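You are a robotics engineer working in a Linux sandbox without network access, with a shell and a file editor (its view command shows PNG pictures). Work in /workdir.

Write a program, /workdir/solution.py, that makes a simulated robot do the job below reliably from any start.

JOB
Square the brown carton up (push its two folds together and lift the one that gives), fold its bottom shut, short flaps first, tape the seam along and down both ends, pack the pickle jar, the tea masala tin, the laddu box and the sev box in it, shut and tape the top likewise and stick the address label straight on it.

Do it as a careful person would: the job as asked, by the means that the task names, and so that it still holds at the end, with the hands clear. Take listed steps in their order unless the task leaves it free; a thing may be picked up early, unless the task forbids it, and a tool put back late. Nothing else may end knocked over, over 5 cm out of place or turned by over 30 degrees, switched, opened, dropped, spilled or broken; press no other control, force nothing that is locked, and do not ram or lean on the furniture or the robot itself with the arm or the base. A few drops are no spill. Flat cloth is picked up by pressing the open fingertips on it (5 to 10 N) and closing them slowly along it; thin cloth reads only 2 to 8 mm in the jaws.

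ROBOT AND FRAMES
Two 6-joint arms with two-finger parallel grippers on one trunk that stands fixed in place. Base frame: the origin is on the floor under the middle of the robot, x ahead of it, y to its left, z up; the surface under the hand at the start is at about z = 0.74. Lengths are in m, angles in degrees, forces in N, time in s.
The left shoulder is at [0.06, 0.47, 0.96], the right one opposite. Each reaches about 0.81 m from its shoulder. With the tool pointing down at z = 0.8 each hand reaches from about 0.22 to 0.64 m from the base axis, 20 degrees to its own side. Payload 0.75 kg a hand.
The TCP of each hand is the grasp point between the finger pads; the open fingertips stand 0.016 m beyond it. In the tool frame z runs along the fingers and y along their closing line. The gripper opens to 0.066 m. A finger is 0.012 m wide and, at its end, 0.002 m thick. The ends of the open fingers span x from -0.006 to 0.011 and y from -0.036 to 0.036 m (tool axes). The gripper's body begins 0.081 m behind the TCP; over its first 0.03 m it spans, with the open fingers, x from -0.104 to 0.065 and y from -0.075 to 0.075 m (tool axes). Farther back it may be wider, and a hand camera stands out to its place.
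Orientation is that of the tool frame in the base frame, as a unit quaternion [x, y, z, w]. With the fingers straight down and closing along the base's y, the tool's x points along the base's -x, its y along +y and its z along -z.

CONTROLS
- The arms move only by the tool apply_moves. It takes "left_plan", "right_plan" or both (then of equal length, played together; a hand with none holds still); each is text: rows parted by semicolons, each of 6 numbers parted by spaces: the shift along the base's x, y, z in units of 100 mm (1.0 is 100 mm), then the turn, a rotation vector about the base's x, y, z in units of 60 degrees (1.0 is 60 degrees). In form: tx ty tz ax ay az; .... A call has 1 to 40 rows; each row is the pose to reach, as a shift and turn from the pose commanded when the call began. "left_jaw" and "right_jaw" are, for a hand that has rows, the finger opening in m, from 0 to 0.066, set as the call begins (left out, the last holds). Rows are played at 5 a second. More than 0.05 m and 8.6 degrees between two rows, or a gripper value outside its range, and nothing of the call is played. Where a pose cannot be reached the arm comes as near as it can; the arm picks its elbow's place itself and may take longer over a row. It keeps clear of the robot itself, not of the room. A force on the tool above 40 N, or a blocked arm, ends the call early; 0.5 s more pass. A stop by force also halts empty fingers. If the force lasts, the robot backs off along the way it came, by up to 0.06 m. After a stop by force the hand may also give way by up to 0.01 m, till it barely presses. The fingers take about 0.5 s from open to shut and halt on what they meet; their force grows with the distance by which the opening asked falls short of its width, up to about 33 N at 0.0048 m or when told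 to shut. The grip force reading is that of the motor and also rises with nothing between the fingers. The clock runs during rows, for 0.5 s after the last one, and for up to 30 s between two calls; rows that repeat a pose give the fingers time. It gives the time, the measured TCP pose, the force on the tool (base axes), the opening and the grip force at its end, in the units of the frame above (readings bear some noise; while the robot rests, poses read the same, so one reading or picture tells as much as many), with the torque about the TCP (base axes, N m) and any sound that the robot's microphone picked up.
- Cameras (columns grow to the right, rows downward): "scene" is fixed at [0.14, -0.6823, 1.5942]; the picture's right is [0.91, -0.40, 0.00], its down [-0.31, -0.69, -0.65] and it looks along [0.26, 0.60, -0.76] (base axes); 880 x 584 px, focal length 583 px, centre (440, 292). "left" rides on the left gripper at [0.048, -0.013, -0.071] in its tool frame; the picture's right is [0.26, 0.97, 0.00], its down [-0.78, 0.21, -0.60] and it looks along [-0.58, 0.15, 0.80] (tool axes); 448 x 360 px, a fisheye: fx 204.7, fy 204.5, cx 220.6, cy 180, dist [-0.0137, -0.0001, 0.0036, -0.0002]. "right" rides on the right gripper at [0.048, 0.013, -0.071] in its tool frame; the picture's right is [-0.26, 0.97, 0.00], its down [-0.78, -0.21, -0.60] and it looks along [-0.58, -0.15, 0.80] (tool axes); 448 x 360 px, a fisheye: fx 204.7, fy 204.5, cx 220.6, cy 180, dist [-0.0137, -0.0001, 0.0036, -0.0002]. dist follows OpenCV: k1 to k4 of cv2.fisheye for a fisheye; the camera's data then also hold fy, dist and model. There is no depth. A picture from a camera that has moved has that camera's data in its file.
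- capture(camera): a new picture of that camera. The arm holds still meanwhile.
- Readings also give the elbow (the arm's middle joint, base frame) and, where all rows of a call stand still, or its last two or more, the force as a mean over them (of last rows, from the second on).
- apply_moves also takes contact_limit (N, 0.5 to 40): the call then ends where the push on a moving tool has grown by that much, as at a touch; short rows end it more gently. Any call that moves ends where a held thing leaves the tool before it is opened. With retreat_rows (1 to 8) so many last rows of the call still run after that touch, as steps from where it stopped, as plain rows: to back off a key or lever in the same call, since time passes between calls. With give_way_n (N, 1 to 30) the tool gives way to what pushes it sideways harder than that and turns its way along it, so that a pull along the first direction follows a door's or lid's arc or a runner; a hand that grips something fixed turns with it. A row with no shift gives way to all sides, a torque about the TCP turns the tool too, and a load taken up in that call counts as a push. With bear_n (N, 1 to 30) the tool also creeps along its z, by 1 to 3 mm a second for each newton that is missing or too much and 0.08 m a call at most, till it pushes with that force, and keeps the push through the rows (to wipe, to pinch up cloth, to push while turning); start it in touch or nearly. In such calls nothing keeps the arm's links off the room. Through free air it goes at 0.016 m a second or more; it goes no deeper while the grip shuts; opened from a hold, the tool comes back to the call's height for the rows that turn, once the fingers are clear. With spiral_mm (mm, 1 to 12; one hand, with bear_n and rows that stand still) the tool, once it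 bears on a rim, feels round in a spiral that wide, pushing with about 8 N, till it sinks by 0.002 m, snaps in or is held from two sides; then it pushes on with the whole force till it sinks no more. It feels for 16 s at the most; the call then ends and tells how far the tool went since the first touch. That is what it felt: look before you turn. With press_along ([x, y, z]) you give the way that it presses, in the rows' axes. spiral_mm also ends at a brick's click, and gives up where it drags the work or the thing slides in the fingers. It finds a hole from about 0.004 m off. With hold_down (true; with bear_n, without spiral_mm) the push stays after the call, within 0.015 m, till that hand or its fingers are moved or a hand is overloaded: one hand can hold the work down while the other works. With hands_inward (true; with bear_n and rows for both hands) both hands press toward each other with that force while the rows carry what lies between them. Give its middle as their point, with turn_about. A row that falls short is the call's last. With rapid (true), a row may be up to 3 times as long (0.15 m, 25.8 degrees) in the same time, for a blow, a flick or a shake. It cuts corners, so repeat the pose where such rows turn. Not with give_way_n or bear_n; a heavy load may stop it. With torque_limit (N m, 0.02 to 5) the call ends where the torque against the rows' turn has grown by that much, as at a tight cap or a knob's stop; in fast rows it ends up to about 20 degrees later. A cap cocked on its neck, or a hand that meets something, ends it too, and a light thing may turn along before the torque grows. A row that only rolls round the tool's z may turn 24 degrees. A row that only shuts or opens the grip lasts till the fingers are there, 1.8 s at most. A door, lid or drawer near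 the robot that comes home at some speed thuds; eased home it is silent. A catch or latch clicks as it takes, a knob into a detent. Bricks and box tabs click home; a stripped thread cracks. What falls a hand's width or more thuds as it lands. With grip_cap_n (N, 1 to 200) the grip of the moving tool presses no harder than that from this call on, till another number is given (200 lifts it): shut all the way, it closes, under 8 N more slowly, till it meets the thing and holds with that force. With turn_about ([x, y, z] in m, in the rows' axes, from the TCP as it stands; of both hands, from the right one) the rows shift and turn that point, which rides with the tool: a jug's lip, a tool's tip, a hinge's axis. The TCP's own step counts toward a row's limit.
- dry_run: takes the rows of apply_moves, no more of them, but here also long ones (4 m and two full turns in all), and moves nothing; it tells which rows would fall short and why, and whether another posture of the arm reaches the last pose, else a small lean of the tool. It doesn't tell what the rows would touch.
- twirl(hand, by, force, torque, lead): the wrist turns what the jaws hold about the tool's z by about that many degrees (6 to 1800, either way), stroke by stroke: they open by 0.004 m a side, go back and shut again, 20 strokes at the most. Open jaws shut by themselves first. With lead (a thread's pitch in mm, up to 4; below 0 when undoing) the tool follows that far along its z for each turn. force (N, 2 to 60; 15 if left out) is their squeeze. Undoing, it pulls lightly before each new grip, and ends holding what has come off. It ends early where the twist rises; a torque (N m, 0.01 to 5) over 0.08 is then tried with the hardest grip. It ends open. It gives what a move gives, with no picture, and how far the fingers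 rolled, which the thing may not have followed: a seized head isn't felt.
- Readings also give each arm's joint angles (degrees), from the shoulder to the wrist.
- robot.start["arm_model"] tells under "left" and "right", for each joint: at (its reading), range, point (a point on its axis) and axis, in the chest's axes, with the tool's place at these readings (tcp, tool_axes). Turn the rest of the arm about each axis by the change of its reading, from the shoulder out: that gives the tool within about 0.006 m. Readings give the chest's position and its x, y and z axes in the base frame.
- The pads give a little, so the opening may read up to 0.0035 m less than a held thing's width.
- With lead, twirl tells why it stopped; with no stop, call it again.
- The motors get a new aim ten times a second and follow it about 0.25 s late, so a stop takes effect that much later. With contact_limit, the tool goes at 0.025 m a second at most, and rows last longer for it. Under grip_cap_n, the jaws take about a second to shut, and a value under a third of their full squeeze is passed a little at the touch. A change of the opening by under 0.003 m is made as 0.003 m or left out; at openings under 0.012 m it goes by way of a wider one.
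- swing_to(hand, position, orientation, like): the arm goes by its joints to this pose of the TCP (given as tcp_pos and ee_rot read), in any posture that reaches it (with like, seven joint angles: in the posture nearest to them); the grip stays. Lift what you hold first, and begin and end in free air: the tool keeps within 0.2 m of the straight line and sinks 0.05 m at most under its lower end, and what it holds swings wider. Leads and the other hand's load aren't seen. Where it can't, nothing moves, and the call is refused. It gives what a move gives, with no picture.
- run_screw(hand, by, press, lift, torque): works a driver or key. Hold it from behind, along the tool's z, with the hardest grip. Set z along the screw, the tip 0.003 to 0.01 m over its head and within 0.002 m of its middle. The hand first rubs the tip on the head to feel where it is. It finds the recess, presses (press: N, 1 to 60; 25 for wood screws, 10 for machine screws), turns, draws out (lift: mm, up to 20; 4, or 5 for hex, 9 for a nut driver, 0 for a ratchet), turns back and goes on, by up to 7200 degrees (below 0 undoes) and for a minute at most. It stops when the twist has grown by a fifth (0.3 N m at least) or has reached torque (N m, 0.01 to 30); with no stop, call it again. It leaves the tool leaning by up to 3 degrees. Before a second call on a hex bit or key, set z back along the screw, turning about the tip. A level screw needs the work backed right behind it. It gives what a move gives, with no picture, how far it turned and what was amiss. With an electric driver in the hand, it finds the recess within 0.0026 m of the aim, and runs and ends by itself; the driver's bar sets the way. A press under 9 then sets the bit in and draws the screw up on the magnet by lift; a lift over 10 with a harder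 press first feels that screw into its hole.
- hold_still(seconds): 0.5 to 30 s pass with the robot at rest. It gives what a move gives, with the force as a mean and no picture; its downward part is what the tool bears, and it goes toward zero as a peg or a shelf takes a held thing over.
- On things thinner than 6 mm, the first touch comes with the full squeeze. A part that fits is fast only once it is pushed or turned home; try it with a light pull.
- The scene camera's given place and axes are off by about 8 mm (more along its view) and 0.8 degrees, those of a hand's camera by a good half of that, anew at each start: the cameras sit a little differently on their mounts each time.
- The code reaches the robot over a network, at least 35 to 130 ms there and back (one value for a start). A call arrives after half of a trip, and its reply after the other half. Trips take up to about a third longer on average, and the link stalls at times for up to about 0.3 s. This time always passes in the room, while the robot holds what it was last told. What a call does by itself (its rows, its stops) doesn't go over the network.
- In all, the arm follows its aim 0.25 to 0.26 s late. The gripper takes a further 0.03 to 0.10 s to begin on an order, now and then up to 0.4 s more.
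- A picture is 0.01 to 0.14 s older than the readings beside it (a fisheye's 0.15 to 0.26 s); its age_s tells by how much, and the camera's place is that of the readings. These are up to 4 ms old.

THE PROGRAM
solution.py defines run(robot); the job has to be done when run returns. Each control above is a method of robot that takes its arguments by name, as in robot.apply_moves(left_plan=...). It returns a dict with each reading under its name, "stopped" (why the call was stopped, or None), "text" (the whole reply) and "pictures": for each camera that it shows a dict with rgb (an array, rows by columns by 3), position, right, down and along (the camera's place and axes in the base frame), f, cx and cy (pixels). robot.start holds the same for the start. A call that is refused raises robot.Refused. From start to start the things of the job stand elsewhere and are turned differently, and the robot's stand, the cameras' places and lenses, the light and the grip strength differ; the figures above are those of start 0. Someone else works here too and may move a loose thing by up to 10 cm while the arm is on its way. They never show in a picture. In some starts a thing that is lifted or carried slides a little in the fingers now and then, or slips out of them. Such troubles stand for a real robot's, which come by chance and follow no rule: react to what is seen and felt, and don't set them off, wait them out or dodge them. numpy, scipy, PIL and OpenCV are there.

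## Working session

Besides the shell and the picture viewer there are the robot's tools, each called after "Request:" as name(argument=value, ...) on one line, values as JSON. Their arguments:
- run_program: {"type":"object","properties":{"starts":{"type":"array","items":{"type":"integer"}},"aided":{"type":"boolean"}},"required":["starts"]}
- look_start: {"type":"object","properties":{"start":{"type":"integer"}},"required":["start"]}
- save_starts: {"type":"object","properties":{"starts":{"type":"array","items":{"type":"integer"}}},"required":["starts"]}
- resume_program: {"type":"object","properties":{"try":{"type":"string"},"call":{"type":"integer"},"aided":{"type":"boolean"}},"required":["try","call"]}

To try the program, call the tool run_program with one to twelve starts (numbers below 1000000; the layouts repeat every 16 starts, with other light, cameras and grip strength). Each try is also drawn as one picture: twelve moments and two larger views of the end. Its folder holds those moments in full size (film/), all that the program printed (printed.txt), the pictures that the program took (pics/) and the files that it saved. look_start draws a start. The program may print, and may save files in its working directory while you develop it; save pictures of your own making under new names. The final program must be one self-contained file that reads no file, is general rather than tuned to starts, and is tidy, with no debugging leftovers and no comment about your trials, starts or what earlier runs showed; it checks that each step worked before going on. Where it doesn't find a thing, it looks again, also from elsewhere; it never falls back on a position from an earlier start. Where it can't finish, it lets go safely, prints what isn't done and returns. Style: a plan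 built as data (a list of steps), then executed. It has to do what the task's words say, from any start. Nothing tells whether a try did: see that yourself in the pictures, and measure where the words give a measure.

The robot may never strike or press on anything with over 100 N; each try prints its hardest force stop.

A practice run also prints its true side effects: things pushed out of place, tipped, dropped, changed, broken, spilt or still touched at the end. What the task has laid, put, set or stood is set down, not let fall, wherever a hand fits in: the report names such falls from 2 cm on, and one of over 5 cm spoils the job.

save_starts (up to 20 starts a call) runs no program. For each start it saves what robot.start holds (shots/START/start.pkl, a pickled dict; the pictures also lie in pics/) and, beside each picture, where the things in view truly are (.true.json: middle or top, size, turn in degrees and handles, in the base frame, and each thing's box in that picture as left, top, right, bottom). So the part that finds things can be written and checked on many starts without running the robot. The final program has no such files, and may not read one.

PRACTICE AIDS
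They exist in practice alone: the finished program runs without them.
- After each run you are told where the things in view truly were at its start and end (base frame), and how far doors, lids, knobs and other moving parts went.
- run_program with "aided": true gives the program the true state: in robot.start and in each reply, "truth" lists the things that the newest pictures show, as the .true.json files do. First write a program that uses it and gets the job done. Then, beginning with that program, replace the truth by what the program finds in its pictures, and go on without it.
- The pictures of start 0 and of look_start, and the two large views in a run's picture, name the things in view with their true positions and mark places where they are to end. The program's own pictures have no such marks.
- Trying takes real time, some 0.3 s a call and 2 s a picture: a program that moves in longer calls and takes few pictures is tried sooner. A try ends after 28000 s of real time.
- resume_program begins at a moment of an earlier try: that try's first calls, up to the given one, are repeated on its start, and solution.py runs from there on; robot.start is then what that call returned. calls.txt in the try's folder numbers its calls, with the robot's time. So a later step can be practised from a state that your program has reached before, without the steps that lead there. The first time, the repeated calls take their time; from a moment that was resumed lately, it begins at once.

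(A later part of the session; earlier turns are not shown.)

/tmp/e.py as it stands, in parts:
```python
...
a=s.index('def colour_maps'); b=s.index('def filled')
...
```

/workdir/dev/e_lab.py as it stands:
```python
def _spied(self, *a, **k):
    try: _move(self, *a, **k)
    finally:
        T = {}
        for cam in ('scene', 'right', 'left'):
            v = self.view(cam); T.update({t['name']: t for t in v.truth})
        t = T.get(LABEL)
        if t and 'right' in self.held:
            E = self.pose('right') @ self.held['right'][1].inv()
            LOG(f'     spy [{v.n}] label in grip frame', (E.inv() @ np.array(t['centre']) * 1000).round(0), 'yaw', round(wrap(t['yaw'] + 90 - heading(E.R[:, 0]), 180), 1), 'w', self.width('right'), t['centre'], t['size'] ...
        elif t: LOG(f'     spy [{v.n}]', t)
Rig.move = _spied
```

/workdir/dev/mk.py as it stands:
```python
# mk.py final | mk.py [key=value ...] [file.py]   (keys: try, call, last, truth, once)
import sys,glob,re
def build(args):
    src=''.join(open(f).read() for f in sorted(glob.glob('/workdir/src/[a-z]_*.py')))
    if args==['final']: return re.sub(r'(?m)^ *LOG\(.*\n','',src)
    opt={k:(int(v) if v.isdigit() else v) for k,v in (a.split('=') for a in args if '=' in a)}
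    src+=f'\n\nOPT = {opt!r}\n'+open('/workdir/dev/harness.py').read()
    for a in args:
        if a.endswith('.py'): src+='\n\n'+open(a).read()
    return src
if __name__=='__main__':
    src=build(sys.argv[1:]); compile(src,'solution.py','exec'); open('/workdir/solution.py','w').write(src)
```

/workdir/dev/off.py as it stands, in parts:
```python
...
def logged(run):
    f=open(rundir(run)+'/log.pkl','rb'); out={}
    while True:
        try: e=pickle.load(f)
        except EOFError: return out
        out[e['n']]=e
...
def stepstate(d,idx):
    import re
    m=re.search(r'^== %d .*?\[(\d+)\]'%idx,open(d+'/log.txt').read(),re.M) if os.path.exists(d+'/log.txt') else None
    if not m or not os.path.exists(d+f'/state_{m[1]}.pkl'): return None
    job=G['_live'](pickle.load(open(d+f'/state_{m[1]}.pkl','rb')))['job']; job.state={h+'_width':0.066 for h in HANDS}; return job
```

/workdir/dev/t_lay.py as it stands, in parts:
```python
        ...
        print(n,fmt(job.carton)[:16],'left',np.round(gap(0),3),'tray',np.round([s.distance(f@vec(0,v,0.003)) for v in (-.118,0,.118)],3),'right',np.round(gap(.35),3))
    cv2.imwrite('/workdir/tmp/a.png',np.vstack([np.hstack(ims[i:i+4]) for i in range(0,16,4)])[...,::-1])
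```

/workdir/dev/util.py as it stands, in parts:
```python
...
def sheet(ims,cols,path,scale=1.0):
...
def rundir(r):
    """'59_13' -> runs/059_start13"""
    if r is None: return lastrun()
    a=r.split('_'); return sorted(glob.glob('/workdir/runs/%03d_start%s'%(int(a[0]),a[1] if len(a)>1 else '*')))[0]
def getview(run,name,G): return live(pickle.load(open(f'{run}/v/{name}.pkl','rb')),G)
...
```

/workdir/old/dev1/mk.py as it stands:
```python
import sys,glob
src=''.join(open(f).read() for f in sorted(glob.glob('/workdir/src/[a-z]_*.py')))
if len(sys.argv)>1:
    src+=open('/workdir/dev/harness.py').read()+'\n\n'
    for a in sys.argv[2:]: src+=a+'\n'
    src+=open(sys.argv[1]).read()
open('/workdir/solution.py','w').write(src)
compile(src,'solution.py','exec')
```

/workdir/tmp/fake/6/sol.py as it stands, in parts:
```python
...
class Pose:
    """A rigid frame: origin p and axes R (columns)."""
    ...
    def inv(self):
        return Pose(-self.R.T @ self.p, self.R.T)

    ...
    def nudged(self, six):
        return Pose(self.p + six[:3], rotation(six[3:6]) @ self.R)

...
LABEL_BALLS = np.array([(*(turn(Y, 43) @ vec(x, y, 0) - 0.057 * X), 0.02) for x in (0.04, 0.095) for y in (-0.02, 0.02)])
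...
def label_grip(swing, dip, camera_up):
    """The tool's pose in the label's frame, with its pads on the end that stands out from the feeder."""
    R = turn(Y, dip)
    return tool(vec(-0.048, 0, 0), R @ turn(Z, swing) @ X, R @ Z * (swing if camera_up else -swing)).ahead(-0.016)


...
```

Request:
resume_program(try="088_start73", call=396, aided=true)

```text
start 73: the program ran to its end; ended at 888 s after 1 calls; force stops 0; side effects: none; picture: runs/089_start73/film.png
truly, at the start (base frame, m): brown carton middle [0.376, 0.048, 0.742], turned -65.0 degrees; pickle jar middle [0.431, 0.287, 0.78], turned 123.0 degrees; brown carton inside top [0.338, 0.03, 0.813], turned -65.0 degrees; tea masala tin middle [0.391, 0.375, 0.779], turned 109.0 degrees; laddu box middle [0.525, 0.331, 0.764], turned 118.0 degrees; sev box middle [0.484, 0.418, 0.766], turned 118.0 degrees; address label middle [0.332, -0.454, 0.815], turned -100.0 degrees; brown carton back bottom flap middle [0.361, -0.114, 0.751], turned to 0.0 degrees (shut 90.0, open 0.0); brown carton back wall middle [0.436, -0.078, 0.751], turned to 178.0 degrees (shut 90.0, open 0.0); brown carton front bottom flap middle [0.3, 0.012, 0.742], turned to 0.0 degrees (shut 90.0, open 0.0); brown carton left bottom flap middle [0.289, 0.046, 0.748], turned to 0.0 degrees (shut 90.0, open 0.0); brown carton left wall middle [0.361, 0.08, 0.748], turned to 2.0 degrees (shut 90.0, open 0.0); brown carton back top flap middle [0.512, -0.042, 0.751], turned to 0.0 degrees (shut 90.0, open 0.0); yellow tray middle [0.461, 0.354, 0.746], turned 115.0 degrees; brown carton front top flap middle [0.452, 0.084, 0.742], turned to 0.0 degrees (shut 90.0, open 0.0); brown carton left top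 flap middle [0.433, 0.114, 0.748], turned to 0.0 degrees (shut 90.0, open 0.0)
truly, at the end (base frame, m): brown carton middle [0.4, -0.072, 0.79], turned -35.0 degrees; pickle jar middle [0.328, -0.065, 0.783], turned -104.0 degrees; brown carton inside top [0.358, -0.131, 0.748], turned -35.0 degrees; tea masala tin middle [0.291, -0.125, 0.782], turned -161.0 degrees; laddu box middle [0.414, -0.176, 0.767], turned -36.0 degrees; sev box middle [0.366, -0.138, 0.766], turned -35.0 degrees; address label middle [0.332, -0.454, 0.815], turned -100.0 degrees; red tape gun middle [0.427, -0.298, 0.769], turned -10.0 degrees; brown carton left top flap middle [0.3, -0.089, 0.834], turned to 90.0 degrees (shut 90.0, open 0.0); brown carton right wall middle [0.445, -0.193, 0.79], turned to 89.9 degrees (shut 90.0, open 0.0); brown carton right top flap middle [0.416, -0.172, 0.834], turned to 90.0 degrees (shut 90.0, open 0.0); brown carton left wall middle [0.271, -0.069, 0.79], turned to 89.9 degrees (shut 90.0, open 0.0); brown carton front top flap middle [0.379, -0.101, 0.838], turned to 90.3 degrees (shut 90.0, open 0.0); brown carton left bottom flap middle [0.3, -0.089, 0.745], turned to 89.7 degrees (shut 90.0, open 0.0); brown carton back top flap middle [0.337, -0.16, 0.838], turned to 90.1 degrees (shut 90.0, open 0.0); brown carton back wall middle [0.316, -0.189, 0.79], turned to 90.1 degrees (shut 90.0, open 0.0)
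truly, parts that move: brown carton back bottom flap turns from 90 (shut) to 0 (open) degrees: 0 at the start, -1.2 to 90.3 on the way, 90 at the end; brown carton back wall turns from 90 (shut) to 0 (open) degrees: 178 at the start, 46.7 to 178 on the way, 90.1 at the end; brown carton front bottom flap turns from 90 (shut) to 0 (open) degrees: 0 at the start, -1.2 to 90.3 on the way, 90 at the end; brown carton left bottom flap turns from 90 (shut) to 0 (open) degrees: 0 at the start, 0 to 125.3 on the way, 89.7 at the end; brown carton left wall turns from 90 (shut) to 0 (open) degrees: 2 at the start, 2 to 133.3 on the way, 89.9 at the end; brown carton back top flap turns from 90 (shut) to 0 (open) degrees: 0 at the start, -85.7 to 90.3 on the way, 90.1 at the end; brown carton front top flap turns from 90 (shut) to 0 (open) degrees: 0 at the start, -82.9 to 90.3 on the way, 90.3 at the end; brown carton left top flap turns from 90 (shut) to 0 (open) degrees: 0 at the start, -83.4 to 99.7 on the way, 90 at the end
```

```bash
cd /workdir; cat runs/089_start73/log.txt | cut -c1-400; cat runs/089_start73/printed.txt | tail -20
```

```text
== 26 stick the label on [396] sim 887 real 0
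!! [396] attempt 0 ValueError('need at least one array to concatenate') [('stick_label', 2508), ('label_on_carton', 2502), ('fit_edges', 803)]
Traceback (most recent call last):
  File "solution.py", line 2864, in logged
    try: step(job, *arguments)
         ~~~~^^^^^^^^^^^^^^^^^
  File "solution.py", line 2508, in stick_label
    if label_on_carton(job) is None:
       ~~~~~~~~~~~~~~~^^^^^
  File "solution.py", line 2502, in label_on_carton
    values, quality = fit_edges(job.views, build, rough, vec(0.005, 0.005, 4))
                      ~~~~~~~~~^^^^^^^^^^^^^^^^^^^^^^^^^^^^^^^^^^^^^^^^^^^^^^^
  File "solution.py", line 803, in fit_edges
    weights = np.concatenate(weights)
ValueError: need at least one array to concatenate

The above exception was the direct cause of the following exception:

Traceback (most recent call last):
  File "solution.py", line 2869, in run
    try: trouble = carry_out(job, logged, *arguments)
                   ~~~~~~~~~^^^^^^^^^^^^^^^^^^^^^^^^^
  File "solution.py", line 2602, in carry_out
    step(job, *arguments)
    ~~~~^^^^^^^^^^^^^^^^^
  File "solution.py", line 2867, in logged
    if OPT.get('once') or FAKE: raise SystemExit from e
                                ^^^^^^^^^^^^^^^^^^^^^^^
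SystemExit

STOPPED at 26 stick the label on
```

```bash
cd /workdir; cat >> dev/e_lab.py <<'EOF'
_lab = label_on_carton
def label_on_carton(job): return _lab(job) if job.views else None
EOF
python3 dev/mk.py at=88_73_396 first=26 last=26 once=1 dev/e_lab.py
```

```text
(no output)
```

Request:
resume_program(try="088_start73", call=396, aided=true)

```text
start 73: the program ran to its end; ended at 944 s after 71 calls; force stops 0; side effects: none; picture: runs/090_start73/film.png
truly, at the start (base frame, m): brown carton middle [0.376, 0.048, 0.742], turned -65.0 degrees; pickle jar middle [0.431, 0.287, 0.78], turned 123.0 degrees; brown carton inside top [0.338, 0.03, 0.813], turned -65.0 degrees; tea masala tin middle [0.391, 0.375, 0.779], turned 109.0 degrees; laddu box middle [0.525, 0.331, 0.764], turned 118.0 degrees; sev box middle [0.484, 0.418, 0.766], turned 118.0 degrees; address label middle [0.332, -0.454, 0.815], turned -100.0 degrees; brown carton back bottom flap middle [0.361, -0.114, 0.751], turned to 0.0 degrees (shut 90.0, open 0.0); brown carton back wall middle [0.436, -0.078, 0.751], turned to 178.0 degrees (shut 90.0, open 0.0); brown carton front bottom flap middle [0.3, 0.012, 0.742], turned to 0.0 degrees (shut 90.0, open 0.0); brown carton left bottom flap middle [0.289, 0.046, 0.748], turned to 0.0 degrees (shut 90.0, open 0.0); brown carton left wall middle [0.361, 0.08, 0.748], turned to 2.0 degrees (shut 90.0, open 0.0); brown carton back top flap middle [0.512, -0.042, 0.751], turned to 0.0 degrees (shut 90.0, open 0.0); yellow tray middle [0.461, 0.354, 0.746], turned 115.0 degrees; brown carton front top flap middle [0.452, 0.084, 0.742], turned to 0.0 degrees (shut 90.0, open 0.0); brown carton left top flap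 middle [0.433, 0.114, 0.748], turned to 0.0 degrees (shut 90.0, open 0.0)
truly, at the end (base frame, m): brown carton middle [0.4, -0.072, 0.79], turned -35.0 degrees; address label middle [0.335, -0.166, 0.84], turned 77.0 degrees; brown carton left top flap middle [0.3, -0.089, 0.834], turned to 89.9 degrees (shut 90.0, open 0.0); brown carton back top flap middle [0.337, -0.16, 0.838], turned to 90.1 degrees (shut 90.0, open 0.0); brown carton front top flap middle [0.379, -0.101, 0.838], turned to 90.2 degrees (shut 90.0, open 0.0); brown carton right top flap middle [0.416, -0.172, 0.834], turned to 89.9 degrees (shut 90.0, open 0.0); brown carton back wall middle [0.316, -0.189, 0.79], turned to 90.2 degrees (shut 90.0, open 0.0); brown carton left wall middle [0.271, -0.069, 0.79], turned to 89.8 degrees (shut 90.0, open 0.0); red tape gun middle [0.427, -0.298, 0.769], turned -10.0 degrees; label feeder middle [0.357, -0.458, 0.777], turned -100.0 degrees; leaflet middle [0.704, -0.091, 0.873], turned -92.0 degrees
truly, parts that move: brown carton back bottom flap turns from 90 (shut) to 0 (open) degrees: 0 at the start, 0 to 90 on the way, 90 at the end; brown carton back wall turns from 90 (shut) to 0 (open) degrees: 178 at the start, 90.1 to 178 on the way, 90.2 at the end; brown carton front bottom flap turns from 90 (shut) to 0 (open) degrees: 0 at the start, 0 to 90 on the way, 90 at the end; brown carton left bottom flap turns from 90 (shut) to 0 (open) degrees: 0 at the start, 0 to 0 on the way, 0 at the end; brown carton left wall turns from 90 (shut) to 0 (open) degrees: 2 at the start, 2 to 89.9 on the way, 89.8 at the end; brown carton back top flap turns from 90 (shut) to 0 (open) degrees: 0 at the start, 0 to 90.1 on the way, 90.1 at the end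; brown carton front top flap turns from 90 (shut) to 0 (open) degrees: 0 at the start, 0 to 90.3 on the way, 90.2 at the end; brown carton left top flap turns from 90 (shut) to 0 (open) degrees: 0 at the start, 0 to 90 on the way, 89.9 at the end
```

```bash
cd /workdir; cat runs/090_start73/log.txt | cut -c1-250
```

```text
== 26 stick the label on [396] sim 887 real 0
   mv 397 ('l', [0, -3, 7, 1, -1, 0], [4, -1, 0])
     spy [400] {'name': 'address label', 'centre': [0.332, -0.454, 0.815], 'size': [0.076, 0.114, 0.0], 'yaw': -100.0, 'tilt': 0, 'foot_top_z': [0.814, 0.816]}
  choose vantage right 0.0198 (0, 0, -150, 0) 
   mv 401 ('r', [0, 2, 6, 0, 0, 1], [4, -1, 0])
     spy [404] {'name': 'address label', 'centre': [0.332, -0.454, 0.815], 'size': [0.076, 0.114, 0.0], 'yaw': -100.0, 'tilt': 0, 'foot_top_z': [0.814, 0.816]}
  find [405] address label [ 335. -454.] -9.5 q0.90 0.2s err [ 3. -0.] 0.5
  choose take_label right -0.0087 (<<run_path>.Pose object at 0x7f5041b454f0>, (0.0004379254609867371), -75, 30, False) <4 L0@1 ball34 trunk>
   mv 406 ('r', [2, -2, 2, -1, 0, -1], [1, 1, 1])
     spy [409] {'name': 'address label', 'centre': [0.332, -0.454, 0.815], 'size': [0.076, 0.114, 0.0], 'yaw': -100.0, 'tilt': 0, 'foot_top_z': [0.814, 0.816]}
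   mv 410 ('r', [-1, 1, 0, 0, 0, 0], [-2, -3, 1])
     spy [413] {'name': 'address label', 'centre': [0.332, -0.454, 0.815], 'size': [0.076, 0.114, 0.0], 'yaw': -100.0, 'tilt': 0, 'foot_top_z': [0.814, 0.816]}
   mv 414 ('r', [0, 0, 0, 0, 0, 0], [-2, -2, 2])
     spy [417] {'name': 'address label', 'centre': [0.332, -0.454, 0.815], 'size': [0.076, 0.114, 0.0], 'yaw': -100.0, 'tilt': 0, 'foot_top_z': [0.814, 0.816]}
   mv 418 ('r', [1, 0, 6, -1, -1, 0], [-3, -2, 19])
     spy [421] {'name': 'address label', 'centre': [0.332, -0.454, 0.819], 'size': [0.076, 0.114, 0.0], 'yaw': -100.0, 'tilt': 0, 'foot_top_z': [0.815, 0.822]}
   mv 422 ('r', [0, -1, 0, 0, 0, 0], [1, 1, -2])
     spy [425] label in grip frame [-14.  -1. -31.] yaw -0.6 w 0.0 [0.288, -0.448, 0.917] [0.076, 0.114, 0.0]
  choose lay_label right 0.011 (<<run_path>.Pose object at 0x7f5041b44c50>, (0.0004379254609867371)) 
  choose lay_label left 0.0196 ((54.73690867327158), 25, 20, 270) 
   mv 426 ('r', [-2, 2, -5, -1, 2, 0], [0, 0, 0])
     spy [429] label in grip frame [ -1.  26. -36.] yaw 21.1 w 0.0 [0.313, -0.152, 0.9] [0.076, 0.114, 0.0]
   mv 430 ('r', [1, 0, 3, 0, 0, 0], [-3, -1, 2])
     spy [433] label in grip frame [ 10.  25. -11.] yaw 21.3 w 0.0 [0.33, -0.161, 0.856] [0.076, 0.114, 0.0]
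   mv 434 ('l', [-2, 3, -13, 1, 1, 1], [-3, 5, 0])
     spy [437] label in grip frame [ 10.  25. -10.] yaw 21.3 w 0.0 [0.331, -0.161, 0.857] [0.076, 0.114, 0.0]
   mv 438 ('l', [0, 2, 0, 0, 0, 0], [0, -2, 1])
     spy [441] label in grip frame [  9.  24. -10.] yaw 21.3 w 0.0 [0.332, -0.161, 0.857] [0.076, 0.114, 0.0]
   mv 442 ('l', [2, -1, 9, -1, 0, 0], [-1, 7, 10])
     spy [445] label in grip frame [ 10.  25. -10.] yaw 21.5 w 0.0 [0.332, -0.162, 0.857] [0.076, 0.114, 0.0]
   mv 446 ('r', [-2, 1, -3, 0, 0, 0], [2, 0, -4])
     spy [449] label in grip frame [  4.  25. -10.] yaw 22.1 w 0.008 [0.331, -0.164, 0.854] [0.076, 0.114, 0.0]
   mv 450 ('r', [1, 0, -1, 0, 0, 0], [-4, 0, 2])
     spy [453] label in grip frame [ 52.  25. -21.] yaw 22.1 w 0.008 [0.335, -0.166, 0.845] [0.076, 0.114, 0.0]
   mv 454 ('r', [0, 0, -3, 0, 1, 0], [3, 1, -3])
     spy [457] label in grip frame [ 58.  -5. -53.] yaw 22.4 w 0.008 [0.335, -0.166, 0.845] [0.076, 0.114, 0.0]
   mv 458 ('l', [1, -2, 1, 0, 0, 0], [0, 0, -2]) ('r', [0, 0, 0, 0, 0, 0], [2, 1, -3])
     spy [461] label in grip frame [ 57.  -6. -58.] yaw 22.3 w 0.0 [0.335, -0.166, 0.84] [0.076, 0.114, 0.0]
  choose vantage left 0.0198 (0, 0, 150, 0) 
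  choose vantage right 0.0197 (0, 0, -150, 0) 
   mv 462 ('l', [4, 0, 1, 0, 1, 0], [3, -4, 0]) ('r', [1, 0, 3, 0, 0, 1], [1, 0, -3])
     spy [465] label in grip frame [ -13. -132.  -32.] yaw -10.2 w 0.0 [0.335, -0.166, 0.84] [0.076, 0.114, 0.0]
  track [467] (365 -132 -35.0 th90.0 n90 f90 l90 r90 R0) q0.67 0.3s true (358 -131 -35.6 th90.2 n90 f90 l90 r90 R0)
  label [-0.0009 -0.0424 22.5739] 0.96
== END [467] sim 944 real 185
```

```bash
cd /workdir/dev; cat > /tmp/t.py <<'EOF'
from off import *
d=rundir('90_73'); L=logged('90_73')
job=stepstate(rundir('88_73'),26)
e=L[426]; st=L[425]['state']
print({k:v for k,v in e['reply'].items() if k in('text',)})
P0=Pose(st['right_tcp_pos'],Rotation.from_quat(st['right_ee_rot']).as_matrix())
grip=label_grip(-75,30,False)
print(st['right_joint angles'],e['state']['right_joint angles'])
for row in e['kw']['right_plan'].split(';'):
    v=np.array(row.split(),float)/np.repeat([10.0,3/np.pi],3)
    P=P0.nudged(v); E=P@grip.inv()
    print(P.p.round(3),'label x',E.R[:,0].round(2),'z',E.R[:,2].round(2),'balls',(E@LABEL_BALLS[[2,3],:3]).round(3).tolist())
ims=[]
for n in ('0423_scene','0427_scene'): ims.append(cv2.resize(getview(d,n,G).rgb[250:584,300:748],None,fx=1.5,fy=1.5))
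for n in ('0424_right','0428_right','0425_left','0429_left'): ims.append(cv2.resize(getview(d,n,G).rgb,None,fx=1.5,fy=1.5))
sheet(ims,2,'/workdir/tmp/a.png',0.9)
EOF
PYTHONPATH=/workdir/dev:$PYTHONPATH python3 /tmp/t.py 2>&1 | cut -c1-600
```

```text
{'text': "time_s: 922.0\nleft_tcp_pos: [0.3248, 0.4299, 1.0282]\nleft_ee_rot: [0.005, 1.0, 0.016, -0.007]\nleft_ft_force: [2.1, -0.3, 0.0]\nleft_mean force: [0.94, 0.09, -0.29]\nleft_torque: [0.0, -0.01, -0.04]\nleft_width: 0.0659\nleft_grip_force: 0.0\nleft_joint angles: [9.9, -16.1, 0.0, 113.2, -1.7, 84.1, 9.4]\nleft_elbow: [0.0341, 0.4739, 1.2651]\nright_tcp_pos: [0.3506, -0.1641, 0.9411]\nright_ee_rot: [-0.075, 0.753, 0.595, 0.272]\nright_ft_force: [0.5, 0.5, 0.0]\nright_mean force: [0.8, 0.24, 1.17]\nright_torque: [0.1, -0.03, 0.02]\nright_width: 0.0\nright_grip_force: 33.0\nright_joint a
[54.1, 16.5, 0.0, 131.2, -44.3, 108.4, -142.0] [27.6, 12.7, 0.0, 141.2, 130.3, 63.6, -100.5]
[ 0.25  -0.449  0.988] label x [ 0.99 -0.17 -0.02] z [0.03 0.02 1.  ] balls [[0.306, -0.496, 0.921], [0.312, -0.457, 0.92]]
[ 0.239 -0.477  1.015] label x [ 0.98 -0.21 -0.03] z [ 0.04 -0.    1.  ] balls [[0.292, -0.525, 0.946], [0.3, -0.485, 0.946]]
[ 0.223 -0.499  1.03 ] label x [ 0.96 -0.26 -0.04] z [ 0.04 -0.03  1.  ] balls [[0.273, -0.548, 0.96], [0.283, -0.51, 0.96]]
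[ 0.211 -0.499  1.018] label x [ 0.93 -0.36 -0.05] z [ 0.01 -0.11  0.99] balls [[0.257, -0.548, 0.945], [0.272, -0.511, 0.949]]
[ 0.199 -0.497  1.01 ] label x [ 0.89 -0.46 -0.06] z [-0.02 -0.17  0.99] balls [[0.241, -0.547, 0.934], [0.259, -0.512, 0.941]]
[ 0.186 -0.495  1.001] label x [ 0.83 -0.55 -0.08] z [-0.05 -0.21  0.98] balls [[0.223, -0.545, 0.924], [0.245, -0.512, 0.932]]
[ 0.174 -0.49   0.994] label x [ 0.77 -0.63 -0.1 ] z [-0.08 -0.25  0.97] balls [[0.206, -0.54, 0.914], [0.231, -0.511, 0.924]]
[ 0.162 -0.484  0.987] label x [ 0.7  -0.71 -0.12] z [-0.11 -0.28  0.95] balls [[0.189, -0.534, 0.906], [0.218, -0.508, 0.917]]
[ 0.152 -0.475  0.982] label x [ 0.61 -0.78 -0.15] z [-0.15 -0.3   0.94] balls [[0.174, -0.525, 0.899], [0.205, -0.503, 0.911]]
[ 0.143 -0.465  0.978] label x [ 0.52 -0.84 -0.17] z [-0.19 -0.31  0.93] balls [[0.16, -0.514, 0.893], [0.193, -0.496, 0.906]]
[ 0.136 -0.454  0.975] label x [ 0.42 -0.88 -0.2 ] z [-0.23 -0.32  0.92] balls [[0.147, -0.501, 0.888], [0.182, -0.488, 0.902]]
[ 0.13  -0.442  0.973] label x [ 0.32 -0.92 -0.23] z [-0.27 -0.32  0.91] balls [[0.136, -0.487, 0.885], [0.173, -0.478, 0.899]]
[ 0.126 -0.428  0.972] label x [ 0.21 -0.94 -0.26] z [-0.31 -0.31  0.9 ] balls [[0.127, -0.472, 0.883], [0.164, -0.467, 0.897]]
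[ 0.124 -0.414  0.972] label x [ 0.1  -0.95 -0.28] z [-0.34 -0.3   0.89] balls [[0.12, -0.455, 0.882], [0.157, -0.455, 0.896]]
[ 0.124 -0.4    0.974] label x [-0.01 -0.95 -0.31] z [-0.36 -0.28  0.89] balls [[0.115, -0.438, 0.883], [0.152, -0.443, 0.896]]
[ 0.126 -0.386  0.977] label x [-0.13 -0.93 -0.34] z [-0.39 -0.27  0.88] balls [[0.112, -0.42, 0.884], [0.148, -0.429, 0.898]]
[ 0.13  -0.372  0.98 ] label x [-0.24 -0.9  -0.36] z [-0.41 -0.24  0.88] balls [[0.111, -0.401, 0.888], [0.146, -0.415, 0.9]]
[ 0.136 -0.359  0.985] label x [-0.35 -0.86 -0.38] z [-0.42 -0.22  0.88] balls [[0.112, -0.383, 0.892], [0.146, -0.401, 0.903]]
[ 0.144 -0.346  0.991] label x [-0.45 -0.8  -0.39] z [-0.42 -0.2   0.88] balls [[0.116, -0.364, 0.898], [0.147, -0.387, 0.908]]
[ 0.154 -0.335  0.999] label x [-0.55 -0.73 -0.41] z [-0.42 -0.18  0.89] balls [[0.122, -0.346, 0.906], [0.151, -0.373, 0.914]]
[ 0.165 -0.324  1.007] label x [-0.63 -0.65 -0.41] z [-0.42 -0.16  0.89] balls [[0.13, -0.329, 0.914], [0.156, -0.359, 0.921]]
[ 0.179 -0.316  1.016] label x [-0.71 -0.56 -0.42] z [-0.41 -0.14  0.9 ] balls [[0.14, -0.313, 0.925], [0.163, -0.346, 0.93]]
[ 0.193 -0.309  1.026] label x [-0.78 -0.47 -0.41] z [-0.4  -0.13  0.91] balls [[0.153, -0.299, 0.936], [0.172, -0.334, 0.939]]
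[ 0.206 -0.284  1.021] label x [-0.84 -0.37 -0.39] z [-0.36 -0.16  0.92] balls [[0.161, -0.264, 0.934], [0.178, -0.3, 0.934]]
[ 0.223 -0.259  1.02 ] label x [-0.88 -0.26 -0.4 ] z [-0.36 -0.19  0.91] balls [[0.18, -0.229, 0.936], [0.193, -0.267, 0.933]]
[ 0.242 -0.238  1.019] label x [-0.91 -0.14 -0.38] z [-0.35 -0.19  0.92] balls [[0.2, -0.2, 0.937], [0.208, -0.238, 0.932]]
[ 0.261 -0.219  1.015] label x [-0.94 -0.03 -0.35] z [-0.34 -0.18  0.92] balls [[0.22, -0.174, 0.936], [0.223, -0.213, 0.93]]
[ 0.279 -0.203  1.008] label x [-0.95  0.08 -0.3 ] z [-0.31 -0.16  0.94] balls [[0.24, -0.152, 0.933], [0.239, -0.192, 0.926]]
[ 0.296 -0.19   0.999] label x [-0.95  0.18 -0.25] z [-0.27 -0.14  0.95] balls [[0.259, -0.135, 0.926], [0.253, -0.174, 0.919]]
[ 0.313 -0.18   0.987] label x [-0.94  0.28 -0.19] z [-0.23 -0.1   0.97] balls [[0.276, -0.121, 0.916], [0.266, -0.16, 0.909]]
[ 0.327 -0.173  0.972] label x [-0.92  0.37 -0.14] z [-0.17 -0.07  0.98] balls [[0.292, -0.112, 0.902], [0.278, -0.149, 0.897]]
[ 0.339 -0.168  0.954] label x [-0.89  0.45 -0.08] z [-0.11 -0.03  0.99] balls [[0.305, -0.105, 0.885], [0.288, -0.141, 0.882]]
[ 0.349 -0.165  0.934] label x [-0.85  0.53 -0.04] z [-0.04  0.01  1.  ] balls [[0.316, -0.102, 0.866], [0.295, -0.136, 0.865]]
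[ 0.349 -0.165  0.934] label x [-0.85  0.53 -0.04] z [-0.04  0.01  1.  ] balls [[0.316, -0.102, 0.866], [0.295, -0.136, 0.865]]
[ 0.349 -0.165  0.934] label x [-0.85  0.53 -0.04] z [-0.04  0.01  1.  ] balls [[0.316, -0.102, 0.866], [0.295, -0.136, 0.865]]
```

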